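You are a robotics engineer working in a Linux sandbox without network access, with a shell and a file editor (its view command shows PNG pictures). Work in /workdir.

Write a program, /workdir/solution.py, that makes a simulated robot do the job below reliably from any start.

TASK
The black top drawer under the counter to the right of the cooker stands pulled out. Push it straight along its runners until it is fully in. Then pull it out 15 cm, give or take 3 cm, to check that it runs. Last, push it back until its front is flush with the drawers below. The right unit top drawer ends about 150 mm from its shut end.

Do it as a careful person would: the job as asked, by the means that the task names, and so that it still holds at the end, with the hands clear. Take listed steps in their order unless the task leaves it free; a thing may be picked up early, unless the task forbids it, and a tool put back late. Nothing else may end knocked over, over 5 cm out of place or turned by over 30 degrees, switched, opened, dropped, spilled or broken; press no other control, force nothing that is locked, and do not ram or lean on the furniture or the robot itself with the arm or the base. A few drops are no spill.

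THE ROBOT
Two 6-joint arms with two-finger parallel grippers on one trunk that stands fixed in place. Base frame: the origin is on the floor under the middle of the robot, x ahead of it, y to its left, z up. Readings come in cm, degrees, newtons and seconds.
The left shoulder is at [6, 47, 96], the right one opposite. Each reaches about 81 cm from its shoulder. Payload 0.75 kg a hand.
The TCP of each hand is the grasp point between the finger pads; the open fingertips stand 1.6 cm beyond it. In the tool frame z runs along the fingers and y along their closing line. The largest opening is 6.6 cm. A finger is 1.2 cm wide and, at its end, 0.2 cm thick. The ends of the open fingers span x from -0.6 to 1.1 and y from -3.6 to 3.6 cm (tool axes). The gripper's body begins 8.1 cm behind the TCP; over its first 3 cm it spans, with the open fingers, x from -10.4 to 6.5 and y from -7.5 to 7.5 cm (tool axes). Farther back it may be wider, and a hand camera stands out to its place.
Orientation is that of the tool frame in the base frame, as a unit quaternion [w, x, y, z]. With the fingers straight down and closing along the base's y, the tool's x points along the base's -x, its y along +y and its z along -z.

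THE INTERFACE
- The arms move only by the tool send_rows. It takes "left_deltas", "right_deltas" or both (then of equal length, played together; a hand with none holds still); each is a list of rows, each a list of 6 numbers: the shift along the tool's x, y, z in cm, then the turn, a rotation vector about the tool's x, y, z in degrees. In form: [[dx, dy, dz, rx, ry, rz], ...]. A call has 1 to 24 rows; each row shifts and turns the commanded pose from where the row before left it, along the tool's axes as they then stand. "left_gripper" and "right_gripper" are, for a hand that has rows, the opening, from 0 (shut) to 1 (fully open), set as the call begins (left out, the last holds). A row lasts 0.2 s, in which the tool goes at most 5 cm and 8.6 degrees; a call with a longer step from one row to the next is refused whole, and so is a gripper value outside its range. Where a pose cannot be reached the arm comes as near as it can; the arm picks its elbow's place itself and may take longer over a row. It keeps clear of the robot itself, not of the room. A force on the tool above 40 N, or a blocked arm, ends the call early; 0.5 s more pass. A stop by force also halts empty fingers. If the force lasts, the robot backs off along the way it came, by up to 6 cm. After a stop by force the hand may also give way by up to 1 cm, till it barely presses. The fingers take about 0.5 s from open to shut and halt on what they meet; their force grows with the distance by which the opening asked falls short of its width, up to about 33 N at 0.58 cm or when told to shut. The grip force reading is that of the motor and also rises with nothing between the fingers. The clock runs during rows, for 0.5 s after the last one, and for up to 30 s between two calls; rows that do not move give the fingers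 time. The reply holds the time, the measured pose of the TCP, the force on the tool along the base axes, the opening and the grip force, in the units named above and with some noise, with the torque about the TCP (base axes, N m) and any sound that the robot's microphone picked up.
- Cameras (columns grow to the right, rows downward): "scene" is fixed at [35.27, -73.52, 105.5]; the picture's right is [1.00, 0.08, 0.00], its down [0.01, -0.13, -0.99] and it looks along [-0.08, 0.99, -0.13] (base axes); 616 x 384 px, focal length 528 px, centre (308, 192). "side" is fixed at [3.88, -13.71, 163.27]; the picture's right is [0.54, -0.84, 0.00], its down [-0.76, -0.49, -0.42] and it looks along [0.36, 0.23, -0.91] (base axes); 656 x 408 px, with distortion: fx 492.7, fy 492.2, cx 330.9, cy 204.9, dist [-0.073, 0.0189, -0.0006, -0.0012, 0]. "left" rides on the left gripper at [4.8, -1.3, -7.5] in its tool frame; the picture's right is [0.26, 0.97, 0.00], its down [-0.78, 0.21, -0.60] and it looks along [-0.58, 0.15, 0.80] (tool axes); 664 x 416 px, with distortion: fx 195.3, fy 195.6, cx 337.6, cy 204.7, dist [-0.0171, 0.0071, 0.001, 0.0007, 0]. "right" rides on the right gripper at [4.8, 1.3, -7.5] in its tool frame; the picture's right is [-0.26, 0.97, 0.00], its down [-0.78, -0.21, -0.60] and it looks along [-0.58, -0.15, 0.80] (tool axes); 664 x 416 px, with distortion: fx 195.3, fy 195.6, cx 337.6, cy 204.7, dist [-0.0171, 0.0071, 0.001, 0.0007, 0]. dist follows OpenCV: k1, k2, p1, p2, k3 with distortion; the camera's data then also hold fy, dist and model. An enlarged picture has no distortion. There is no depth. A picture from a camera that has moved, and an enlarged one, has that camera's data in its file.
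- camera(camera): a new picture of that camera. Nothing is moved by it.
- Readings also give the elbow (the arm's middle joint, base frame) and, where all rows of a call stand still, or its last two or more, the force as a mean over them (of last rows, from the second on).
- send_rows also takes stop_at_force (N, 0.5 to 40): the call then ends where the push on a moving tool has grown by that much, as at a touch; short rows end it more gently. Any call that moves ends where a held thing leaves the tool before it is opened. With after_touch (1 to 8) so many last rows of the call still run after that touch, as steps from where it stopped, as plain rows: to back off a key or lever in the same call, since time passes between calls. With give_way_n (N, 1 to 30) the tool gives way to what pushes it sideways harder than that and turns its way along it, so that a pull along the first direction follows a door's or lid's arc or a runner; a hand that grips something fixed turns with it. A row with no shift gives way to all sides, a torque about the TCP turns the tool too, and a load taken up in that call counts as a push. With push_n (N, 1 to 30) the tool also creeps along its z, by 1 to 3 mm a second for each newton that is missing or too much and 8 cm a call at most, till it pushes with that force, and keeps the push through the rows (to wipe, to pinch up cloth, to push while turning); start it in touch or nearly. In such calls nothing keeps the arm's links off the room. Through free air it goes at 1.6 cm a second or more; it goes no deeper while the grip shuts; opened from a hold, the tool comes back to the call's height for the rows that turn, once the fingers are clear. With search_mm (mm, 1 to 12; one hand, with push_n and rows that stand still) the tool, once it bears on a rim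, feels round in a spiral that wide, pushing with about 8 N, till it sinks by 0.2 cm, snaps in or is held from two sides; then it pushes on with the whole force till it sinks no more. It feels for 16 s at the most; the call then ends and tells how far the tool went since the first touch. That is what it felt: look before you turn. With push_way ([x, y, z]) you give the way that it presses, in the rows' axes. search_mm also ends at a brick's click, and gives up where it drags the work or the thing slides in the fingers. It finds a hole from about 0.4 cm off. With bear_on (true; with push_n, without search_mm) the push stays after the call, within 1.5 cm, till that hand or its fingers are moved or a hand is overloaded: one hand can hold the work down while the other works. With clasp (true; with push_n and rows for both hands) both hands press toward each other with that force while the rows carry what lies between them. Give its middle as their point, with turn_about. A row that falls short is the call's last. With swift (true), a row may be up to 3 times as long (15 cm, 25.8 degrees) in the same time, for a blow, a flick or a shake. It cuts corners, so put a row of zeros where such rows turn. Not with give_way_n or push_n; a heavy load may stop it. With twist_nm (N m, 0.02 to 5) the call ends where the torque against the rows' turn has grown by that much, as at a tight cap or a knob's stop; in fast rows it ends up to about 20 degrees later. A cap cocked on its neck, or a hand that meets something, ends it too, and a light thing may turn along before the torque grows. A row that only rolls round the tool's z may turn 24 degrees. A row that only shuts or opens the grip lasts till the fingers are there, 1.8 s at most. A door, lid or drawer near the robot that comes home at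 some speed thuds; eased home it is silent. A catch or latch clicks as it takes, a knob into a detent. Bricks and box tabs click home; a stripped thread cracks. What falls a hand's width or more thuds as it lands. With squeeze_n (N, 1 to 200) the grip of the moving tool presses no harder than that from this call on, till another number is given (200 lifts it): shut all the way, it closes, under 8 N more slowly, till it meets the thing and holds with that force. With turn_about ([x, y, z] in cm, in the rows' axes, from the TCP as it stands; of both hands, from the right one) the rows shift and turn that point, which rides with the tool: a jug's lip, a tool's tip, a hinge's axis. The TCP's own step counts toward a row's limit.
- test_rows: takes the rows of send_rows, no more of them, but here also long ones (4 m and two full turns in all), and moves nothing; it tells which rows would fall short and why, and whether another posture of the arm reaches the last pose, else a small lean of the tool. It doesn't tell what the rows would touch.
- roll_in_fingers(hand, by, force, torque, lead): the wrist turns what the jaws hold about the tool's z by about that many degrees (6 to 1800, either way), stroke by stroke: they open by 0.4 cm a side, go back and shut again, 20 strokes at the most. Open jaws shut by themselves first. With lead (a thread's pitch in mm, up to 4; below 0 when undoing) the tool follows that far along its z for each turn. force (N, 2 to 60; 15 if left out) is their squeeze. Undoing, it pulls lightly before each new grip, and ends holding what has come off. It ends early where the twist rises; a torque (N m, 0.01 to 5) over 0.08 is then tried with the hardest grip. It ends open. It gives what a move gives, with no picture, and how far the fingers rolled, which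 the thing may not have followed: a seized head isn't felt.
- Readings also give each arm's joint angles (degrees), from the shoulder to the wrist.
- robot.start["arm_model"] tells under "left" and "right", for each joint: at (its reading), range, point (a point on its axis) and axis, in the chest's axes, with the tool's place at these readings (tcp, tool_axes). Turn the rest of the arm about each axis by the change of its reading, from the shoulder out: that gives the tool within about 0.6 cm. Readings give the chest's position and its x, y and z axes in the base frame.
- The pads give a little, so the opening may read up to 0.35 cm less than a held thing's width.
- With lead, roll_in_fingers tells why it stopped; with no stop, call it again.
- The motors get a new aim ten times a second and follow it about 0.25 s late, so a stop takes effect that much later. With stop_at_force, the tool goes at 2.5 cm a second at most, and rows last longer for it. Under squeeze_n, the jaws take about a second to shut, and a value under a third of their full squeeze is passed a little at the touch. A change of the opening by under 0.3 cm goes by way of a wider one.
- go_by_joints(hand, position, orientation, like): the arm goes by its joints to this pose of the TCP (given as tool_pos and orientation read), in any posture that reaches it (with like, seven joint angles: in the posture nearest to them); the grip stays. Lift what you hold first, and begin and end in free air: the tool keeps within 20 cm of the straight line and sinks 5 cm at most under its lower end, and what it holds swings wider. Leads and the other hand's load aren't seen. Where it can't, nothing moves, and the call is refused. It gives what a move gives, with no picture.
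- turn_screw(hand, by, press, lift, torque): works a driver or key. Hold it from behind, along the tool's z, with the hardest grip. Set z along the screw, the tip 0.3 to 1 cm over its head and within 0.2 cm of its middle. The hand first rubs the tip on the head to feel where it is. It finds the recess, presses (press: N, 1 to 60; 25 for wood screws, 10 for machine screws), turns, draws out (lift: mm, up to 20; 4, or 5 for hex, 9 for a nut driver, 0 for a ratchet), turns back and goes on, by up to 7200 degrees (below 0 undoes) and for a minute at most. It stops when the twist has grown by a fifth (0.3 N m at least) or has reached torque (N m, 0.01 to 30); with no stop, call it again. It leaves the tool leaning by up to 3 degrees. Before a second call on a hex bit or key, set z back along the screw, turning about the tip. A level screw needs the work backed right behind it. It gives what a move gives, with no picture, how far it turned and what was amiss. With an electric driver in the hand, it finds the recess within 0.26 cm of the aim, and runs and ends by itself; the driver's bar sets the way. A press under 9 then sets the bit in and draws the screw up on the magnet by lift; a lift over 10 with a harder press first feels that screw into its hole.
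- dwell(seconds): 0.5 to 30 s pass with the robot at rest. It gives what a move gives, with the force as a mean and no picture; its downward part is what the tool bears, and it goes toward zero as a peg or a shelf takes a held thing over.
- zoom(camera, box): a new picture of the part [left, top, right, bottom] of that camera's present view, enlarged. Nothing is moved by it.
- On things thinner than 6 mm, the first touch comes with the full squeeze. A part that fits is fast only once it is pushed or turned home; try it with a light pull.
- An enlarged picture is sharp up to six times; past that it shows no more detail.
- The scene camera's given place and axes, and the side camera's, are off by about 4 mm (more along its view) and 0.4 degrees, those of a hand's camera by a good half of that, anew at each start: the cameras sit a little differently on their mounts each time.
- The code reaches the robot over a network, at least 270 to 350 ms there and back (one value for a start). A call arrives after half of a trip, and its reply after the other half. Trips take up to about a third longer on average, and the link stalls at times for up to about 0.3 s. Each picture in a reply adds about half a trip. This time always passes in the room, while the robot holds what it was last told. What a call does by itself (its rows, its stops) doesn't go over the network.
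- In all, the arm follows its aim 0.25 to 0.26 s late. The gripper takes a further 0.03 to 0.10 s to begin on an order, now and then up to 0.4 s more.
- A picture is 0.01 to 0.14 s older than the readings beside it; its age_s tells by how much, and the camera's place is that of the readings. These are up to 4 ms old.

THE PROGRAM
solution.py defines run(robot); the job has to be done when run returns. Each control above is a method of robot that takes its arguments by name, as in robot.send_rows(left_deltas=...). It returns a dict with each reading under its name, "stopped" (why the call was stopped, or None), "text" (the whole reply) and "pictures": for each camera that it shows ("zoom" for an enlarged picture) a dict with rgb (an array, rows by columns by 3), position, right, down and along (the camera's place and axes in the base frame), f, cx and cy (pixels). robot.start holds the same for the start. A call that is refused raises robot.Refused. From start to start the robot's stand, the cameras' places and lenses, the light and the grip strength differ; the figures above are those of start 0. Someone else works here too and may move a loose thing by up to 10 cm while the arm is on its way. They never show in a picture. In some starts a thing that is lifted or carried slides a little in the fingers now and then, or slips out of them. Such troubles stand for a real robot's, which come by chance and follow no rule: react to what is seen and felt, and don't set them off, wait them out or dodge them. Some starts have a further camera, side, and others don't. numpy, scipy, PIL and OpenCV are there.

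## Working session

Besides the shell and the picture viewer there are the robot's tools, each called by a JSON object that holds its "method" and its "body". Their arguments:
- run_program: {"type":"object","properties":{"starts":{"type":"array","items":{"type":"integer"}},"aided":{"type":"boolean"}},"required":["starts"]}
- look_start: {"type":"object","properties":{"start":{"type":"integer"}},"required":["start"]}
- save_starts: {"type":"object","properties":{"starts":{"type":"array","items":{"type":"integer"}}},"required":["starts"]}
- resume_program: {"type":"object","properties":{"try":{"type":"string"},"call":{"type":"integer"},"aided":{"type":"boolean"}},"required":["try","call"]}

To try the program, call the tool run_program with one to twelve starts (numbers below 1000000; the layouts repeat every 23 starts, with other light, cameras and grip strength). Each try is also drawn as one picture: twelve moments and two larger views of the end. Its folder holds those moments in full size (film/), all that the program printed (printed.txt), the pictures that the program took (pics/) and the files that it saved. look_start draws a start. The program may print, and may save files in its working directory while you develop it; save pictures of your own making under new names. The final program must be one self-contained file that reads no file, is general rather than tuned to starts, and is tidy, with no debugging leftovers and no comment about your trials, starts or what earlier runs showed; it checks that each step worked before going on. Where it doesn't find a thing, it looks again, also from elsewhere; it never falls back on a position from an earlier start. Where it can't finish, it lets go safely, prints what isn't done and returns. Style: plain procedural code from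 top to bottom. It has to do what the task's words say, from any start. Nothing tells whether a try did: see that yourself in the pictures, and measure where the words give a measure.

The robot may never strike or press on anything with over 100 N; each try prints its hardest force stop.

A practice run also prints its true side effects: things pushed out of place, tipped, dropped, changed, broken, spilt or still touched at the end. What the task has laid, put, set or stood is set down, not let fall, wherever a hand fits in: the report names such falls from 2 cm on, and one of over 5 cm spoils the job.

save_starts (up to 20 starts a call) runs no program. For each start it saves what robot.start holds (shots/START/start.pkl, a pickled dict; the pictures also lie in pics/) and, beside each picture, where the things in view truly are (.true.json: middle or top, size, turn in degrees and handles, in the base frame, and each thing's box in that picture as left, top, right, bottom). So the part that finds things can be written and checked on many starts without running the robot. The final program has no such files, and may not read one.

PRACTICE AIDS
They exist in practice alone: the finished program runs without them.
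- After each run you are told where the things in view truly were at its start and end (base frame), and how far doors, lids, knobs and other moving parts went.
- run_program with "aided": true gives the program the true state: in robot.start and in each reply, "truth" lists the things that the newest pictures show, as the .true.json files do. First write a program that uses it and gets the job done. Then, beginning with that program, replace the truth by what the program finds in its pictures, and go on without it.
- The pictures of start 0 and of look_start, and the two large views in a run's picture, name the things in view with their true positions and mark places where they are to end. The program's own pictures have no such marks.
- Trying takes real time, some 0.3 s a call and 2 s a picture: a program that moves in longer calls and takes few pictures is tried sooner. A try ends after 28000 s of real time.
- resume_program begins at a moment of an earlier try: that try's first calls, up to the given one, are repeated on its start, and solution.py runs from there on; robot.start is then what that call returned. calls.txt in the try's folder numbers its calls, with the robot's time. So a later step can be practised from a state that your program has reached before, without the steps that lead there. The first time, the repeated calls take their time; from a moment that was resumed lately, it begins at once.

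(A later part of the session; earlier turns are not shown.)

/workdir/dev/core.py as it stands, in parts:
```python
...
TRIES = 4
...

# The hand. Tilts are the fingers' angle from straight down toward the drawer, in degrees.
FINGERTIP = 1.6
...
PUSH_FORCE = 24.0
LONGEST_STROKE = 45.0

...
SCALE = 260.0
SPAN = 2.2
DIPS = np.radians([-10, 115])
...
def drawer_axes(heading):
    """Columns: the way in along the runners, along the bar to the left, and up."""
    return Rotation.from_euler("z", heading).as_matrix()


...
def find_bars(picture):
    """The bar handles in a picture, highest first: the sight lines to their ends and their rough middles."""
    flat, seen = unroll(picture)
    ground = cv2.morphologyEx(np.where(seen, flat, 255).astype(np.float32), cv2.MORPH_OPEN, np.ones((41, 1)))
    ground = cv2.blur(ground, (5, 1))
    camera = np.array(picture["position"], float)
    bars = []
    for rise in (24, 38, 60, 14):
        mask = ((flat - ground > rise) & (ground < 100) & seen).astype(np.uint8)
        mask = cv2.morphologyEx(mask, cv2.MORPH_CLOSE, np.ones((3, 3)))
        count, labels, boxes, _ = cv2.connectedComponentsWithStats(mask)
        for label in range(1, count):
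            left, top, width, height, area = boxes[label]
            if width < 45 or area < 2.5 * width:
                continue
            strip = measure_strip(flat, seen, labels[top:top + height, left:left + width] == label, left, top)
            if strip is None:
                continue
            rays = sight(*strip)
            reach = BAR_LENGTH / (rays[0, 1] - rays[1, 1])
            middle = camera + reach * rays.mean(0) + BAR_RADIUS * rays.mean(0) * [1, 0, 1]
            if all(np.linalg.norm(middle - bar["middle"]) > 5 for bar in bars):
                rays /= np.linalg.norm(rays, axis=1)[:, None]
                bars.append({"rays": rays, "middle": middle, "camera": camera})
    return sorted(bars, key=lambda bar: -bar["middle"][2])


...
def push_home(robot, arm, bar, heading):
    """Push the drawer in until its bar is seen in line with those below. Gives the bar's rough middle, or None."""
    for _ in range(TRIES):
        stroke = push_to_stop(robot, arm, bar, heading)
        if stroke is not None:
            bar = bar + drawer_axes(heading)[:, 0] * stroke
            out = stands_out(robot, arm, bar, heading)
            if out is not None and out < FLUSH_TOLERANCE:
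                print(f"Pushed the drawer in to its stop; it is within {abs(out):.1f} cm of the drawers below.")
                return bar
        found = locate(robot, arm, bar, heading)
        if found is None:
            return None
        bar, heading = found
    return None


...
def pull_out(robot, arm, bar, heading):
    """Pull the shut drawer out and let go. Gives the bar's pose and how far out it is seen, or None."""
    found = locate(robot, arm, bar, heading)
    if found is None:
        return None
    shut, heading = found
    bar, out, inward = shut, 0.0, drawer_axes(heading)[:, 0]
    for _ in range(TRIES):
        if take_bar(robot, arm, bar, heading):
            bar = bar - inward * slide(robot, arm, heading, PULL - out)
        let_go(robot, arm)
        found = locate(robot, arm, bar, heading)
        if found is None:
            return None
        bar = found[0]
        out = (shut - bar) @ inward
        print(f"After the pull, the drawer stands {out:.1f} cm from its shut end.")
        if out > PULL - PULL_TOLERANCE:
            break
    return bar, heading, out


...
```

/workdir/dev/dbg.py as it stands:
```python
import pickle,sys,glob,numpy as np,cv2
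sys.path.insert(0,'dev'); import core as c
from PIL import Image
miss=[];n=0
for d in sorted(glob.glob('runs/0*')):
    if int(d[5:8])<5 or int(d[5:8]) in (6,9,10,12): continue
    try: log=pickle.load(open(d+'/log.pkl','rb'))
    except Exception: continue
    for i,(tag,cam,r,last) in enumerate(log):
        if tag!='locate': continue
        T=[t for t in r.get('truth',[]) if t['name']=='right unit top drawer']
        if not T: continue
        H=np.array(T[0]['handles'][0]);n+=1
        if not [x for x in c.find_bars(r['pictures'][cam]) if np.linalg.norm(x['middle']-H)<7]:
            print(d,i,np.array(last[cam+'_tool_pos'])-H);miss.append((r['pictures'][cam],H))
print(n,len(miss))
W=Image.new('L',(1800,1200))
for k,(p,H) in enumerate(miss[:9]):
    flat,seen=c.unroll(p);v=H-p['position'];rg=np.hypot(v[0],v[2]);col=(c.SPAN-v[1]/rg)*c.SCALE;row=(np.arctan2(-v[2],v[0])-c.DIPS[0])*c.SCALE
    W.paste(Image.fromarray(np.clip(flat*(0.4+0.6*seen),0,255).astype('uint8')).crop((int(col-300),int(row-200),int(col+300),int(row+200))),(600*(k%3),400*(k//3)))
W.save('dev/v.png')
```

View /workdir/dev/v.png

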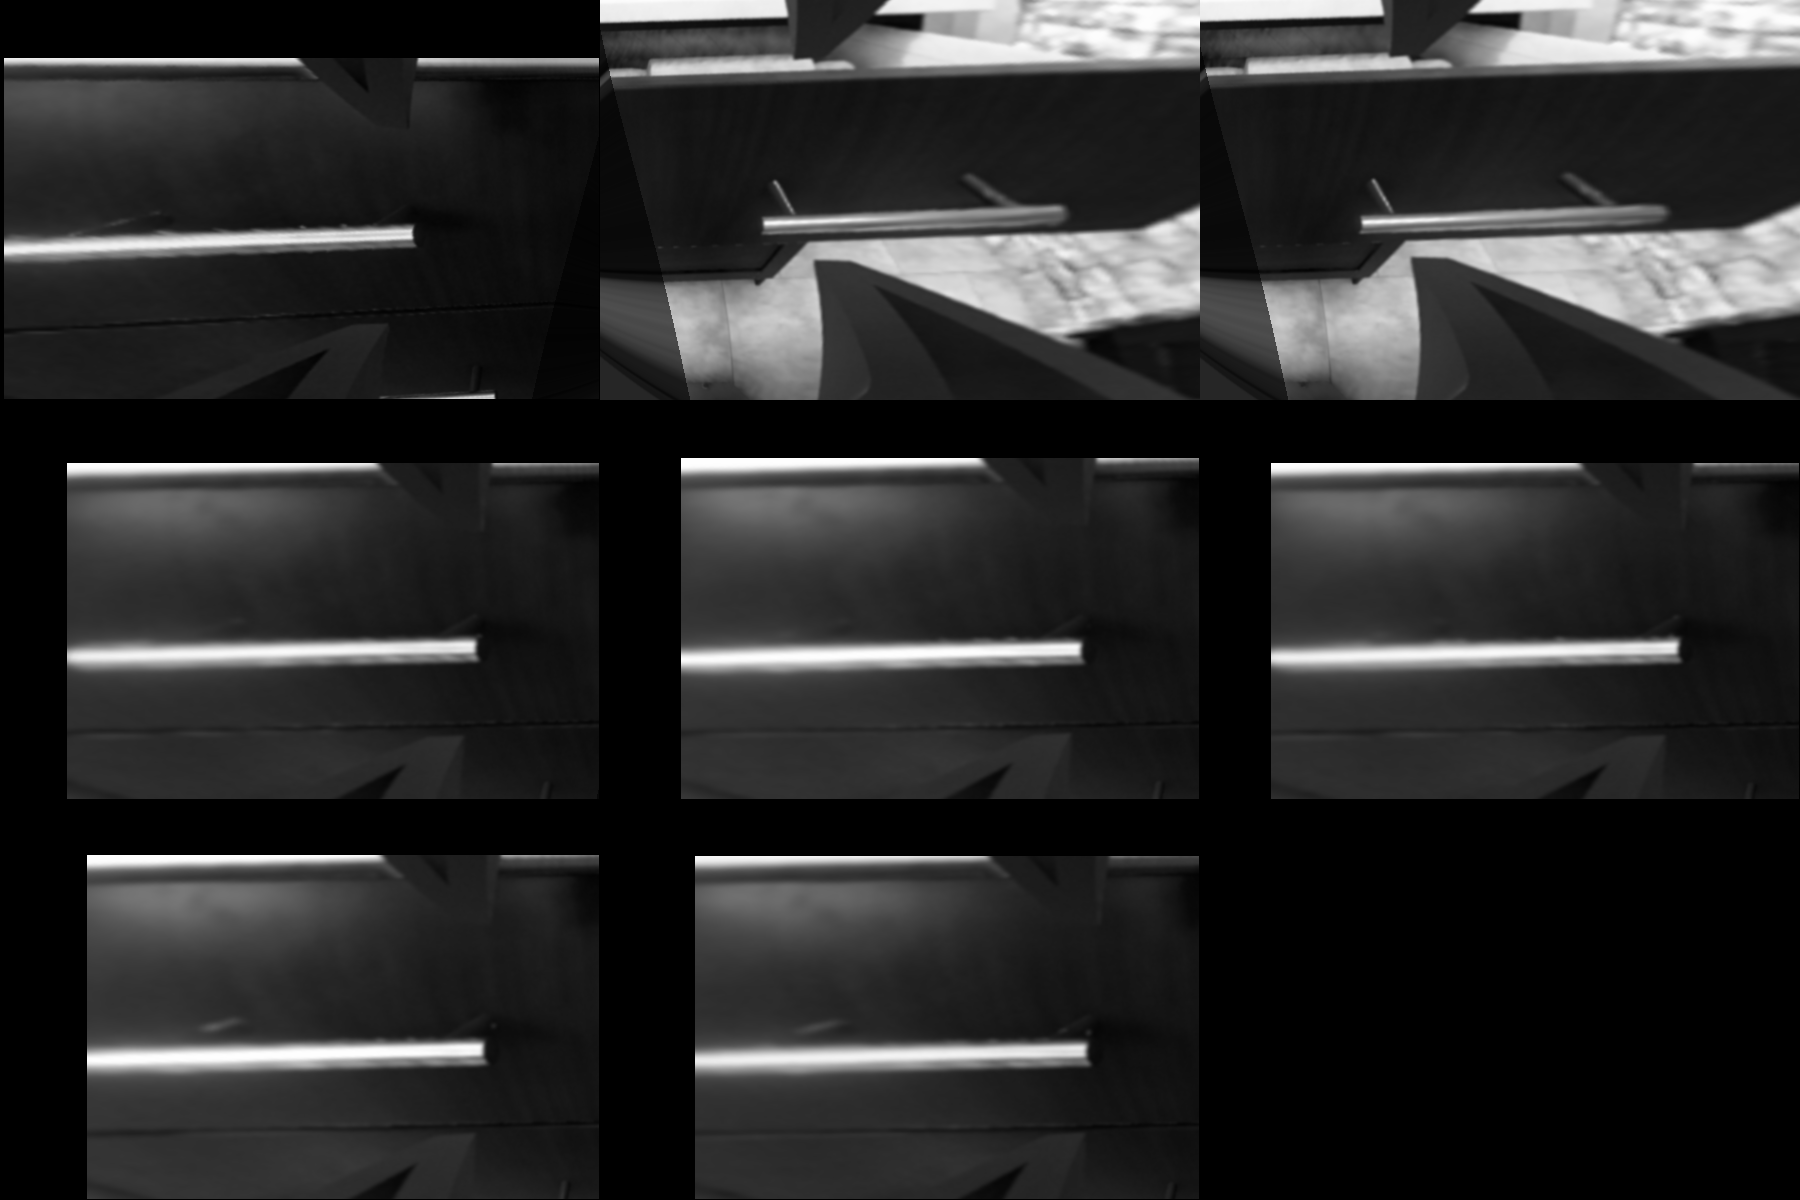

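```bash
cd /workdir; python - <<'E'
s=open('dev/core.py').read()
def rep(a,b):
    global s
    assert s.count(a)==1,(s.count(a),a)
    s=s.replace(a,b)
rep("SPAN = 2.2","SPAN = 2.8")
rep('''    shut, heading = found
    bar, out, inward = shut, 0.0, drawer_axes(heading)[:, 0]
''','''    seen, heading = found
    inward = drawer_axes(heading)[:, 0]
    shut = seen + inward * ((bar - seen) @ inward) / 2  # the depth midway between what was seen and felt
    bar, out = shut, 0.0
''')
rep('''    for rise in (24, 38, 60, 14):
        mask = ((flat - ground > rise)''','''    for contrast in (24, 38, 60, 14):
        mask = ((flat - ground > contrast)''')
rep("LONGEST_STROKE = 45.0","LONGEST_STROKE = 45.0")
rep("# The hand. Tilts are the fingers' angle from straight down toward the drawer, in degrees.",
    "# The hand. A tilt is the fingers' angle from straight down toward the drawer, the slant their angle\n# along the bar, both in degrees. Speeds are in cm/s and forces in N.")
rep('''Gives the bar's rough middle, or None."""
    for _ in range(TRIES):
        stroke''','''Gives the bar's middle as felt, or None."""
    for _ in range(TRIES):
        stroke''')
rep('''f"After the pull, the drawer stands {out:.1f} cm from its shut end."''','''f"Pulled on the drawer; it stands {out:.1f} cm from its shut end."''')
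open('dev/core.py','w').write(s)
E
python dev/dbg.py; python dev/tab.py; awk 'length>120{print "LONG "FNR": "length}' dev/core.py
```

```text
runs/007_start6 5 [-5.55 10.97  8.85]
runs/008_start6 5 [-5.5  11.02  8.85]
246 2
005_start1 right touch x 1.48 vis [ 1.89 -2.27 -0.12] mf 0.20 near rough [ 4.3  -1.72 -0.5 ] held [ 2.1  -2.14 -0.49] 1.01 vis out [ 2.1  -2.34  0.16]
005_start3 left touch x -1.35 vis [-1.05 -1.01 -0.61] mf 0.14 near rough [-1.87 -0.67 -0.06] held [-0.56 -0.97 -0.38] 0.85 vis out [-0.96 -0.86 -0.67]
007_start2 left touch x 0.38 vis [0.71 0.85 0.26] mf 0.09 near rough [1.48 0.69 0.16] held [ 0.83  0.91 -0.13] 0.89 vis out [0.61 0.87 0.42]
007_start4 right touch x -0.87 vis [-0.27 -0.65 -1.27] mf 0.14 near rough [-0.8  -1.03 -1.2 ] held [ 0.26 -0.53 -1.13] 0.7 vis out [-0.2  -0.97 -1.14]
007_start5 right touch x -1.95 vis [-1.53  1.56 -1.34] mf 0.25 near rough [-3.46  0.68 -0.74] held [-0.33  1.33 -1.01] 0.63 vis out [-1.53  1.37 -1.38]
007_start6 left touch x -0.72 vis [-0.09  0.74 -0.82] mf 0.11 near rough [-0.31  0.98 -0.71] held [ 0.28  0.43 -0.98] 0.75 vis out [-0.08  1.12 -0.71]
007_start8 right touch x -1.56 vis [-1.36  1.38 -0.25] mf 0.14 near rough [-2.48  1.02  0.22] held [-0.56  1.48 -0.08] 0.81 vis out [-1.2   1.33 -0.31]
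007_start9 left touch x 0.03 vis [ 0.31 -0.14  0.79] mf 0.05 near rough [ 0.42 -0.28  0.46] held [ 0.49 -0.26  0.22] 0.93 vis out [ 0.19 -0.35  0.85]
008_start10 right touch x -0.28 vis [ 0.28 -1.19 -0.93] mf 0.08 near rough [ 0.87 -1.24 -0.69] held [ 0.73 -0.94 -0.91] 0.83 vis out [ 0.32 -1.71 -0.66]
008_start6 left touch x -0.77 vis [-0.19  0.75 -0.85] mf 0.10 near rough [-0.33  0.96 -0.71] held [ 0.33  0.64 -1.04] 0.75 vis out [-0.02  1.1  -0.74]
008_start8 right touch x -1.58 vis [-1.2   1.35 -0.28] mf 0.13 near rough [-2.31  1.04  0.18] held [-0.64  1.54 -0.01] 0.84 vis out [-1.22  1.34 -0.27]
009_start11 right touch x 0.55 vis [ 0.46 -0.76  0.86] mf 0.13 near rough [ 1.13 -0.43  0.47] held [ 0.72 -0.61  0.41] 1.03 vis out [ 0.45 -0.54  0.86]
009_start13 right touch x -1.75 vis [-2.21 -1.13 -1.14] mf 0.07 near rough [-2.39 -1.15 -2.26] held [-0.54 -0.27 -1.57] 0.68 vis out nan
011_start11 right touch x 0.57 vis [ 0.55 -0.73  0.79] mf 0.11 near rough [ 1.14 -0.43  0.46] held [ 0.76 -0.6   0.39] 0.98 vis out [ 0.46 -0.51  0.91]
011_start12 left touch x -1.11 vis [-1.19 -0.89  0.14] mf 0.04 near rough [-1.66 -0.59  0.76] held [-0.55 -0.91  0.05] 0.87 vis out [-1.18 -0.9  -0.11]
011_start13 right touch x -1.75 vis [-2.24 -1.2  -1.17] mf 0.05 near rough [-2.29 -1.19 -2.33] held [-0.57 -0.22 -1.55] 0.68 vis out nan
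013_start13 right touch x -1.77 vis [-2.35 -1.27 -1.05] mf 0.09 near rough [-2.36 -1.2  -2.23] held [-0.69 -0.19 -1.46] 0.72 vis out [-1.7  -0.25 -1.39]
```

```bash
cd /workdir; cp dev/core.py solution.py; python -c "import solution"; md5sum solution.py; grep -n "truth\|pickle\|open(" solution.py
```

```text
810f9e7a6139ad025b7ba7fc043d8de0  solution.py
```

{"method": "run_program", "body": {"starts": [115,116,130,131,132,133,134,135,136,137,145,151]}}

```text
start 115: the program ran to its end; ended at 230 s after 84 calls; force stops 0; side effects: none; picture: runs/014_start115/film.png
truly, at the start (base frame, cm): right unit top drawer middle [51.6, 4.5, 78.8], slid to 25.0 (shut 0.0, open 38.5); whisk middle [42.0, 5.0, 79.2], turned -90.0 degrees; rolling pin middle [60.0, 5.0, 79.3], turned -90.0 degrees; cookbook cover middle [76.5, -13.6, 94.9], turned to -0.0 degrees (shut 0.0, open 185.0); cookbook middle [76.5, -13.4, 93.5], turned -99.0 degrees
truly, at the end (base frame, cm): right unit top drawer middle [76.6, 4.5, 78.8], slid to -0.0 (shut 0.0, open 38.5); right front burner knob middle [39.6, 61.5, 80.7], turned to 0.0 degrees (shut 0.0, open 180.0)
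truly, parts that move: right unit top drawer slides from 0 (shut) to 385 (open) mm: 250 at the start, -0 to 250 on the way, -0 at the end; cookbook cover turns from 0 (shut) to 185 (open) degrees: -0 at the start, -0 to -0 on the way, -0 at the end; right front burner knob turns from 0 (shut) to 180 (open) degrees: 0 at the start, 0 to 0 on the way, 0 at the end; right unit middle drawer slides from 0 (shut) to 385 (open) mm: 0 at the start, 0 to 0 on the way, 0 at the end
Pushed the drawer in to its stop; it is within 0.0 cm of the drawers below.
Pulled on the drawer; it stands 14.8 cm from its shut end.
Pushed the drawer in to its stop; it is within 0.0 cm of the drawers below.
Done: the drawer ran in, out and in again, and is flush.

start 116: the program ran to its end; ended at 237 s after 86 calls; force stops 0; side effects: none; picture: runs/014_start116/film.png
truly, at the start (base frame, cm): right unit top drawer middle [51.6, -5.5, 78.8], slid to 25.0 (shut 0.0, open 38.5); whisk middle [42.0, -5.0, 79.2], turned -90.0 degrees; rolling pin middle [60.0, -5.0, 79.3], turned -90.0 degrees; cookbook cover middle [76.5, -23.6, 94.9], turned to -0.0 degrees (shut 0.0, open 185.0); right back burner knob middle [39.5, 42.0, 80.7], turned to 0.0 degrees (shut 0.0, open 180.0); cookbook middle [76.5, -23.4, 93.5], turned -99.0 degrees
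truly, at the end (base frame, cm): right unit top drawer middle [76.6, -5.5, 78.8], slid to -0.0 (shut 0.0, open 38.5); right back burner knob middle [39.5, 42.0, 80.7], turned to 0.0 degrees (shut 0.0, open 180.0); right front burner knob middle [39.5, 51.5, 80.7], turned to 0.0 degrees (shut 0.0, open 180.0)
truly, parts that move: right unit top drawer slides from 0 (shut) to 385 (open) mm: 250 at the start, -0 to 250 on the way, -0 at the end; cookbook cover turns from 0 (shut) to 185 (open) degrees: -0 at the start, -0 to -0 on the way, -0 at the end; right back burner knob turns from 0 (shut) to 180 (open) degrees: 0 at the start, 0 to 0 on the way, 0 at the end; right front burner knob turns from 0 (shut) to 180 (open) degrees: 0 at the start, 0 to 0 on the way, 0 at the end; right unit middle drawer slides from 0 (shut) to 385 (open) mm: 0 at the start, 0 to 0 on the way, 0 at the end
Pushed the drawer in to its stop; it is within 0.1 cm of the drawers below.
Pulled on the drawer; it stands 14.8 cm from its shut end.
Pushed the drawer in to its stop; it is within 0.0 cm of the drawers below.
Done: the drawer ran in, out and in again, and is flush.

start 130: the program ran to its end; ended at 230 s after 84 calls; force stops 0; side effects: none; picture: runs/014_start130/film.png
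truly, at the start (base frame, cm): right unit top drawer middle [51.6, -0.5, 78.8], slid to 25.0 (shut 0.0, open 38.5); whisk middle [42.0, 0.0, 79.2], turned -90.0 degrees; rolling pin middle [60.0, 0.0, 79.3], turned -90.0 degrees; cookbook cover middle [76.5, -18.6, 94.9], turned to -0.0 degrees (shut 0.0, open 185.0); cookbook middle [76.5, -18.4, 93.5], turned -99.0 degrees
truly, at the end (base frame, cm): right unit top drawer middle [76.6, -0.5, 78.8], slid to -0.0 (shut 0.0, open 38.5); right back burner knob middle [39.6, 47.0, 80.7], turned to 0.0 degrees (shut 0.0, open 180.0); right front burner knob middle [39.6, 56.5, 80.7], turned to 0.0 degrees (shut 0.0, open 180.0)
truly, parts that move: right unit top drawer slides from 0 (shut) to 385 (open) mm: 250 at the start, -0 to 250 on the way, -0 at the end; cookbook cover turns from 0 (shut) to 185 (open) degrees: -0 at the start, -0 to -0 on the way, -0 at the end; right back burner knob turns from 0 (shut) to 180 (open) degrees: 0 at the start, 0 to 0 on the way, 0 at the end; right front burner knob turns from 0 (shut) to 180 (open) degrees: 0 at the start, 0 to 0 on the way, 0 at the end; right unit middle drawer slides from 0 (shut) to 385 (open) mm: 0 at the start, 0 to 0 on the way, 0 at the end
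Pushed the drawer in to its stop; it is within 0.0 cm of the drawers below.
Pulled on the drawer; it stands 15.1 cm from its shut end.
Pushed the drawer in to its stop; it is within 0.1 cm of the drawers below.
Done: the drawer ran in, out and in again, and is flush.

start 131: the program ran to its end; ended at 235 s after 84 calls; force stops 0; side effects: none; picture: runs/014_start131/film.png
truly, at the start (base frame, cm): right unit top drawer middle [51.6, -0.5, 78.8], slid to 25.0 (shut 0.0, open 38.5); whisk middle [42.0, 0.0, 79.2], turned -90.0 degrees; rolling pin middle [60.0, 0.0, 79.3], turned -90.0 degrees; cookbook cover middle [76.5, -18.6, 94.9], turned to -0.0 degrees (shut 0.0, open 185.0); cookbook middle [76.5, -18.4, 93.5], turned -99.0 degrees
truly, at the end (base frame, cm): right unit top drawer middle [76.5, -0.5, 78.8], slid to 0.11 (shut 0.0, open 38.5); right back burner knob middle [39.6, 47.0, 80.7], turned to 0.0 degrees (shut 0.0, open 180.0); right front burner knob middle [39.6, 56.5, 80.7], turned to 0.0 degrees (shut 0.0, open 180.0)
truly, parts that move: right unit top drawer slides from 0 (shut) to 385 (open) mm: 250 at the start, -0 to 250 on the way, 1.1 at the end; cookbook cover turns from 0 (shut) to 185 (open) degrees: -0 at the start, -0 to -0 on the way, -0 at the end; right back burner knob turns from 0 (shut) to 180 (open) degrees: 0 at the start, 0 to 0 on the way, 0 at the end; right front burner knob turns from 0 (shut) to 180 (open) degrees: 0 at the start, 0 to 0 on the way, 0 at the end; right unit middle drawer slides from 0 (shut) to 385 (open) mm: 0 at the start, 0 to 0 on the way, 0 at the end
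Pushed the drawer in to its stop; it is within 0.1 cm of the drawers below.
Pulled on the drawer; it stands 14.9 cm from its shut end.
Pushed the drawer in to its stop; it is within 0.1 cm of the drawers below.
Done: the drawer ran in, out and in again, and is flush.

start 132: the program ran to its end; ended at 233 s after 86 calls; force stops 0; side effects: none; picture: runs/014_start132/film.png
truly, at the start (base frame, cm): right unit top drawer middle [51.6, -0.5, 78.8], slid to 25.0 (shut 0.0, open 38.5); whisk middle [42.0, 0.0, 79.2], turned -90.0 degrees; rolling pin middle [60.0, 0.0, 79.3], turned -90.0 degrees; cookbook cover middle [76.5, -18.6, 94.9], turned to -0.0 degrees (shut 0.0, open 185.0); cookbook middle [76.5, -18.4, 93.5], turned -99.0 degrees; right back burner knob middle [39.5, 47.0, 80.7], turned to 0.0 degrees (shut 0.0, open 180.0)
truly, at the end (base frame, cm): right unit top drawer middle [76.6, -0.5, 78.8], slid to -0.0 (shut 0.0, open 38.5); right back burner knob middle [39.5, 47.0, 80.7], turned to 0.0 degrees (shut 0.0, open 180.0); right front burner knob middle [39.5, 56.5, 80.7], turned to 0.0 degrees (shut 0.0, open 180.0)
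truly, parts that move: right unit top drawer slides from 0 (shut) to 385 (open) mm: 250 at the start, -0 to 250 on the way, -0 at the end; cookbook cover turns from 0 (shut) to 185 (open) degrees: -0 at the start, -0 to -0 on the way, -0 at the end; right back burner knob turns from 0 (shut) to 180 (open) degrees: 0 at the start, 0 to 0 on the way, 0 at the end; right front burner knob turns from 0 (shut) to 180 (open) degrees: 0 at the start, 0 to 0 on the way, 0 at the end; right unit middle drawer slides from 0 (shut) to 385 (open) mm: 0 at the start, 0 to 0 on the way, 0 at the end
Pushed the drawer in to its stop; it is within 0.0 cm of the drawers below.
Pulled on the drawer; it stands 15.0 cm from its shut end.
Pushed the drawer in to its stop; it is within 0.0 cm of the drawers below.
Done: the drawer ran in, out and in again, and is flush.

start 133: the program ran to its end; ended at 232 s after 84 calls; force stops 0; side effects: none; picture: runs/014_start133/film.png
truly, at the start (base frame, cm): right unit top drawer middle [51.6, -0.5, 78.8], slid to 25.0 (shut 0.0, open 38.5); whisk middle [42.0, 0.0, 79.2], turned -90.0 degrees; rolling pin middle [60.0, 0.0, 79.3], turned -90.0 degrees; cookbook cover middle [76.5, -18.6, 94.9], turned to -0.0 degrees (shut 0.0, open 185.0); cookbook middle [76.5, -18.4, 93.5], turned -99.0 degrees; right back burner knob middle [39.6, 47.0, 80.7], turned to 0.0 degrees (shut 0.0, open 180.0)
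truly, at the end (base frame, cm): right unit top drawer middle [76.6, -0.5, 78.8], slid to -0.0 (shut 0.0, open 38.5); right front burner knob middle [39.6, 56.5, 80.7], turned to 0.0 degrees (shut 0.0, open 180.0)
truly, parts that move: right unit top drawer slides from 0 (shut) to 385 (open) mm: 250 at the start, -0 to 250 on the way, -0 at the end; cookbook cover turns from 0 (shut) to 185 (open) degrees: -0 at the start, -0 to -0 on the way, -0 at the end; right back burner knob turns from 0 (shut) to 180 (open) degrees: 0 at the start, 0 to 0 on the way, 0 at the end; right front burner knob turns from 0 (shut) to 180 (open) degrees: 0 at the start, 0 to 0 on the way, 0 at the end; right unit middle drawer slides from 0 (shut) to 385 (open) mm: 0 at the start, 0 to 0 on the way, 0 at the end
Pushed the drawer in to its stop; it is within 0.3 cm of the drawers below.
Pulled on the drawer; it stands 14.9 cm from its shut end.
Pushed the drawer in to its stop; it is within 0.1 cm of the drawers below.
Done: the drawer ran in, out and in again, and is flush.

start 134: the program ran to its end; ended at 235 s after 84 calls; force stops 0; side effects: none; picture: runs/014_start134/film.png
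truly, at the start (base frame, cm): right unit top drawer middle [51.6, -0.5, 78.8], slid to 25.0 (shut 0.0, open 38.5); whisk middle [42.0, 0.0, 79.2], turned -90.0 degrees; rolling pin middle [60.0, 0.0, 79.3], turned -90.0 degrees; right back burner knob middle [39.6, 47.0, 80.7], turned to 0.0 degrees (shut 0.0, open 180.0); cookbook cover middle [76.5, -18.6, 94.9], turned to -0.0 degrees (shut 0.0, open 185.0); cookbook middle [76.5, -18.4, 93.5], turned -99.0 degrees; right front burner knob middle [39.6, 56.5, 80.7], turned to 0.0 degrees (shut 0.0, open 180.0)
truly, at the end (base frame, cm): right unit top drawer middle [76.5, -0.5, 78.8], slid to 0.02 (shut 0.0, open 38.5); right back burner knob middle [39.6, 47.0, 80.7], turned to 0.0 degrees (shut 0.0, open 180.0); right front burner knob middle [39.6, 56.5, 80.7], turned to 0.0 degrees (shut 0.0, open 180.0)
truly, parts that move: right unit top drawer slides from 0 (shut) to 385 (open) mm: 250 at the start, -0 to 250 on the way, 0.2 at the end; right back burner knob turns from 0 (shut) to 180 (open) degrees: 0 at the start, 0 to 0 on the way, 0 at the end; cookbook cover turns from 0 (shut) to 185 (open) degrees: -0 at the start, -0 to -0 on the way, -0 at the end; right front burner knob turns from 0 (shut) to 180 (open) degrees: 0 at the start, 0 to 0 on the way, 0 at the end; right unit middle drawer slides from 0 (shut) to 385 (open) mm: 0 at the start, 0 to 0 on the way, 0 at the end
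Pushed the drawer in to its stop; it is within 0.0 cm of the drawers below.
Pulled on the drawer; it stands 14.9 cm from its shut end.
Pushed the drawer in to its stop; it is within 0.0 cm of the drawers below.
Done: the drawer ran in, out and in again, and is flush.

start 135: the program ran to its end; ended at 231 s after 84 calls; force stops 0; side effects: none; picture: runs/014_start135/film.png
truly, at the start (base frame, cm): right unit top drawer middle [51.6, -0.5, 78.8], slid to 25.0 (shut 0.0, open 38.5); whisk middle [42.0, 0.0, 79.2], turned -90.0 degrees; right back burner knob middle [39.6, 47.0, 80.7], turned to 0.0 degrees (shut 0.0, open 180.0); rolling pin middle [60.0, 0.0, 79.3], turned -90.0 degrees; right front burner knob middle [39.6, 56.5, 80.7], turned to 0.0 degrees (shut 0.0, open 180.0); right front burner cap middle [63.5, 54.7, 94.0], turned -90.0 degrees
truly, at the end (base frame, cm): right unit top drawer middle [76.6, -0.5, 78.8], slid to -0.0 (shut 0.0, open 38.5); right back burner knob middle [39.6, 47.0, 80.7], turned to 0.0 degrees (shut 0.0, open 180.0); right front burner knob middle [39.6, 56.5, 80.7], turned to 0.0 degrees (shut 0.0, open 180.0)
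truly, parts that move: right unit top drawer slides from 0 (shut) to 385 (open) mm: 250 at the start, -0 to 250 on the way, -0 at the end; right back burner knob turns from 0 (shut) to 180 (open) degrees: 0 at the start, 0 to 0 on the way, 0 at the end; right front burner knob turns from 0 (shut) to 180 (open) degrees: 0 at the start, 0 to 0 on the way, 0 at the end; right unit middle drawer slides from 0 (shut) to 385 (open) mm: 0 at the start, 0 to 0 on the way, 0 at the end; cookbook cover turns from 0 (shut) to 185 (open) degrees: -0 at the start, -0 to -0 on the way, -0 at the end
Pushed the drawer in to its stop; it is within 0.0 cm of the drawers below.
Pulled on the drawer; it stands 15.0 cm from its shut end.
Pushed the drawer in to its stop; it is within 0.0 cm of the drawers below.
Done: the drawer ran in, out and in again, and is flush.

start 136: the program ran to its end; ended at 234 s after 84 calls; force stops 0; side effects: none; picture: runs/014_start136/film.png
truly, at the start (base frame, cm): right unit top drawer middle [51.6, -0.5, 78.8], slid to 25.0 (shut 0.0, open 38.5); whisk middle [42.0, 0.0, 79.2], turned -90.0 degrees; rolling pin middle [60.0, 0.0, 79.3], turned -90.0 degrees; cookbook cover middle [76.5, -18.6, 94.9], turned to -0.0 degrees (shut 0.0, open 185.0); cookbook middle [76.5, -18.4, 93.5], turned -99.0 degrees
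truly, at the end (base frame, cm): right unit top drawer middle [76.6, -0.5, 78.8], slid to -0.0 (shut 0.0, open 38.5); right back burner knob middle [39.6, 47.0, 80.7], turned to 0.0 degrees (shut 0.0, open 180.0); right front burner knob middle [39.6, 56.5, 80.7], turned to 0.0 degrees (shut 0.0, open 180.0)
truly, parts that move: right unit top drawer slides from 0 (shut) to 385 (open) mm: 250 at the start, -0 to 250 on the way, -0 at the end; cookbook cover turns from 0 (shut) to 185 (open) degrees: -0 at the start, -0 to -0 on the way, -0 at the end; right back burner knob turns from 0 (shut) to 180 (open) degrees: 0 at the start, 0 to 0 on the way, 0 at the end; right front burner knob turns from 0 (shut) to 180 (open) degrees: 0 at the start, 0 to 0 on the way, 0 at the end; right unit middle drawer slides from 0 (shut) to 385 (open) mm: 0 at the start, 0 to 0 on the way, 0 at the end
Pushed the drawer in to its stop; it is within 0.0 cm of the drawers below.
Pulled on the drawer; it stands 15.0 cm from its shut end.
Pushed the drawer in to its stop; it is within 0.1 cm of the drawers below.
Done: the drawer ran in, out and in again, and is flush.

start 137: the program ran to its end; ended at 227 s after 84 calls; force stops 0; side effects: none; picture: runs/014_start137/film.png
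truly, at the start (base frame, cm): right unit top drawer middle [51.6, -0.5, 78.8], slid to 25.0 (shut 0.0, open 38.5); whisk middle [42.0, 0.0, 79.2], turned -90.0 degrees; rolling pin middle [60.0, 0.0, 79.3], turned -90.0 degrees; right back burner knob middle [39.6, 47.0, 80.7], turned to 0.0 degrees (shut 0.0, open 180.0)
truly, at the end (base frame, cm): right unit top drawer middle [76.6, -0.5, 78.8], slid to -0.0 (shut 0.0, open 38.5); right back burner knob middle [39.6, 47.0, 80.7], turned to 0.0 degrees (shut 0.0, open 180.0); right front burner knob middle [39.6, 56.5, 80.7], turned to 0.0 degrees (shut 0.0, open 180.0)
truly, parts that move: right unit top drawer slides from 0 (shut) to 385 (open) mm: 250 at the start, -0 to 250 on the way, -0 at the end; right back burner knob turns from 0 (shut) to 180 (open) degrees: 0 at the start, 0 to 0 on the way, 0 at the end; right front burner knob turns from 0 (shut) to 180 (open) degrees: 0 at the start, 0 to 0 on the way, 0 at the end; cookbook cover turns from 0 (shut) to 185 (open) degrees: -0 at the start, -0 to -0 on the way, -0 at the end; right unit middle drawer slides from 0 (shut) to 385 (open) mm: 0 at the start, 0 to 0 on the way, 0 at the end
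Pushed the drawer in to its stop; it is within 0.1 cm of the drawers below.
Pulled on the drawer; it stands 14.9 cm from its shut end.
Pushed the drawer in to its stop; it is within 0.1 cm of the drawers below.
Done: the drawer ran in, out and in again, and is flush.

start 145: the program ran to its end; ended at 235 s after 84 calls; force stops 0; side effects: none; picture: runs/014_start145/film.png
truly, at the start (base frame, cm): right unit top drawer middle [51.6, -5.5, 78.8], slid to 25.0 (shut 0.0, open 38.5); whisk middle [42.0, -5.0, 79.2], turned -90.0 degrees; rolling pin middle [60.0, -5.0, 79.3], turned -90.0 degrees; right back burner knob middle [39.5, 42.0, 80.7], turned to 0.0 degrees (shut 0.0, open 180.0); cookbook cover middle [76.5, -23.6, 94.9], turned to -0.0 degrees (shut 0.0, open 185.0); cookbook middle [76.5, -23.4, 93.5], turned -99.0 degrees; right front burner knob middle [39.5, 51.5, 80.7], turned to 0.0 degrees (shut 0.0, open 180.0); right front burner cap middle [63.5, 49.7, 94.0], turned -90.0 degrees
truly, at the end (base frame, cm): right unit top drawer middle [76.6, -5.5, 78.8], slid to -0.0 (shut 0.0, open 38.5); right back burner knob middle [39.5, 42.0, 80.7], turned to 0.0 degrees (shut 0.0, open 180.0); right front burner knob middle [39.5, 51.5, 80.7], turned to 0.0 degrees (shut 0.0, open 180.0)
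truly, parts that move: right unit top drawer slides from 0 (shut) to 385 (open) mm: 250 at the start, -0 to 250 on the way, -0 at the end; right back burner knob turns from 0 (shut) to 180 (open) degrees: 0 at the start, 0 to 0 on the way, 0 at the end; cookbook cover turns from 0 (shut) to 185 (open) degrees: -0 at the start, -0 to -0 on the way, -0 at the end; right front burner knob turns from 0 (shut) to 180 (open) degrees: 0 at the start, 0 to 0 on the way, 0 at the end; right unit middle drawer slides from 0 (shut) to 385 (open) mm: 0 at the start, 0 to 0 on the way, 0 at the end
Pushed the drawer in to its stop; it is within 0.1 cm of the drawers below.
Pulled on the drawer; it stands 14.8 cm from its shut end.
Pushed the drawer in to its stop; it is within 0.0 cm of the drawers below.
Done: the drawer ran in, out and in again, and is flush.

start 151: the program ran to its end; ended at 225 s after 83 calls; force stops 0; side effects: none; picture: runs/014_start151/film.png
truly, at the start (base frame, cm): right unit top drawer middle [51.6, -5.5, 78.8], slid to 25.0 (shut 0.0, open 38.5); whisk middle [42.0, -5.0, 79.2], turned -90.0 degrees; rolling pin middle [60.0, -5.0, 79.3], turned -90.0 degrees; right back burner knob middle [39.6, 42.0, 80.7], turned to 0.0 degrees (shut 0.0, open 180.0); cookbook cover middle [76.5, -23.6, 94.9], turned to -0.0 degrees (shut 0.0, open 185.0); cookbook middle [76.5, -23.4, 93.5], turned -99.0 degrees
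truly, at the end (base frame, cm): right unit top drawer middle [76.5, -5.5, 78.8], slid to 0.03 (shut 0.0, open 38.5); right back burner knob middle [39.6, 42.0, 80.7], turned to 0.0 degrees (shut 0.0, open 180.0); right front burner knob middle [39.6, 51.5, 80.7], turned to 0.0 degrees (shut 0.0, open 180.0)
truly, parts that move: right unit top drawer slides from 0 (shut) to 385 (open) mm: 250 at the start, -0 to 250 on the way, 0.3 at the end; right back burner knob turns from 0 (shut) to 180 (open) degrees: 0 at the start, 0 to 0 on the way, 0 at the end; cookbook cover turns from 0 (shut) to 185 (open) degrees: -0 at the start, -0 to -0 on the way, -0 at the end; right front burner knob turns from 0 (shut) to 180 (open) degrees: 0 at the start, 0 to 0 on the way, 0 at the end; right unit middle drawer slides from 0 (shut) to 385 (open) mm: 0 at the start, 0 to 0 on the way, 0 at the end
Pushed the drawer in to its stop; it is within 0.0 cm of the drawers below.
Pulled on the drawer; it stands 14.3 cm from its shut end.
Pushed the drawer in to its stop; it is within 0.0 cm of the drawers below.
Done: the drawer ran in, out and in again, and is flush.
```

```bash
cd /workdir && md5sum solution.py dev/core.py && ls runs | tail -20 && ls runs/014_start151 && cat runs/014_start151/calls.txt && cat runs/014_start151/printed.txt
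```

```text
810f9e7a6139ad025b7ba7fc043d8de0  solution.py
810f9e7a6139ad025b7ba7fc043d8de0  dev/core.py
010_start12
010_start13
010_start14
011_start11
011_start12
011_start13
012_start13
013_start13
014_start115
014_start116
014_start130
014_start131
014_start132
014_start133
014_start134
014_start135
014_start136
014_start137
014_start145
014_start151
calls.txt
film
film.png
pics
printed.txt
solution.py
1 2.3 s send_rows
2 4.6 s send_rows
3 4.9 s camera
4 5.5 s camera
5 8.2 s send_rows
6 11.4 s send_rows
7 11.7 s camera
8 13.4 s send_rows
9 13.8 s camera
10 15.5 s send_rows
11 15.8 s camera
12 17.3 s send_rows
13 17.6 s camera
14 19.5 s send_rows
15 21.1 s send_rows
16 23.0 s send_rows
17 28.5 s send_rows
18 33.9 s send_rows
19 39.1 s send_rows
20 44.4 s send_rows
21 49.6 s send_rows
22 54.8 s send_rows
23 60.0 s send_rows
24 65.3 s send_rows
25 70.5 s send_rows
26 75.9 s send_rows
27 81.4 s send_rows
28 86.8 s send_rows
29 92.2 s send_rows
30 97.6 s send_rows
31 103.1 s send_rows
32 107.4 s send_rows
33 110.5 s send_rows
34 112.5 s send_rows
35 114.3 s send_rows
36 116.5 s send_rows
37 116.9 s camera
38 119.0 s send_rows
39 119.3 s camera
40 121.0 s send_rows
41 121.4 s camera
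42 123.2 s send_rows
43 123.6 s camera
44 125.1 s send_rows
45 125.4 s camera
46 127.7 s send_rows
47 129.9 s send_rows
48 131.9 s send_rows
49 134.2 s send_rows
50 139.4 s send_rows
51 140.4 s send_rows
52 141.8 s send_rows
53 143.9 s send_rows
54 145.7 s send_rows
55 147.1 s send_rows
56 149.2 s send_rows
57 149.5 s camera
58 151.2 s send_rows
59 151.5 s camera
60 153.2 s send_rows
61 153.6 s camera
62 155.3 s send_rows
63 155.6 s camera
64 157.5 s send_rows
65 159.1 s send_rows
66 161.1 s send_rows
67 166.3 s send_rows
68 171.5 s send_rows
69 176.8 s send_rows
70 182.2 s send_rows
71 187.6 s send_rows
72 193.1 s send_rows
73 198.5 s send_rows
74 203.9 s send_rows
75 209.4 s send_rows
76 212.2 s send_rows
77 214.4 s send_rows
78 216.4 s send_rows
79 218.3 s send_rows
80 220.6 s send_rows
81 220.9 s camera
82 222.2 s send_rows
83 225.2 s send_rows
Pushed the drawer in to its stop; it is within 0.0 cm of the drawers below.
Pulled on the drawer; it stands 14.3 cm from its shut end.
Pushed the drawer in to its stop; it is within 0.0 cm of the drawers below.
Done: the drawer ran in, out and in again, and is flush.
```

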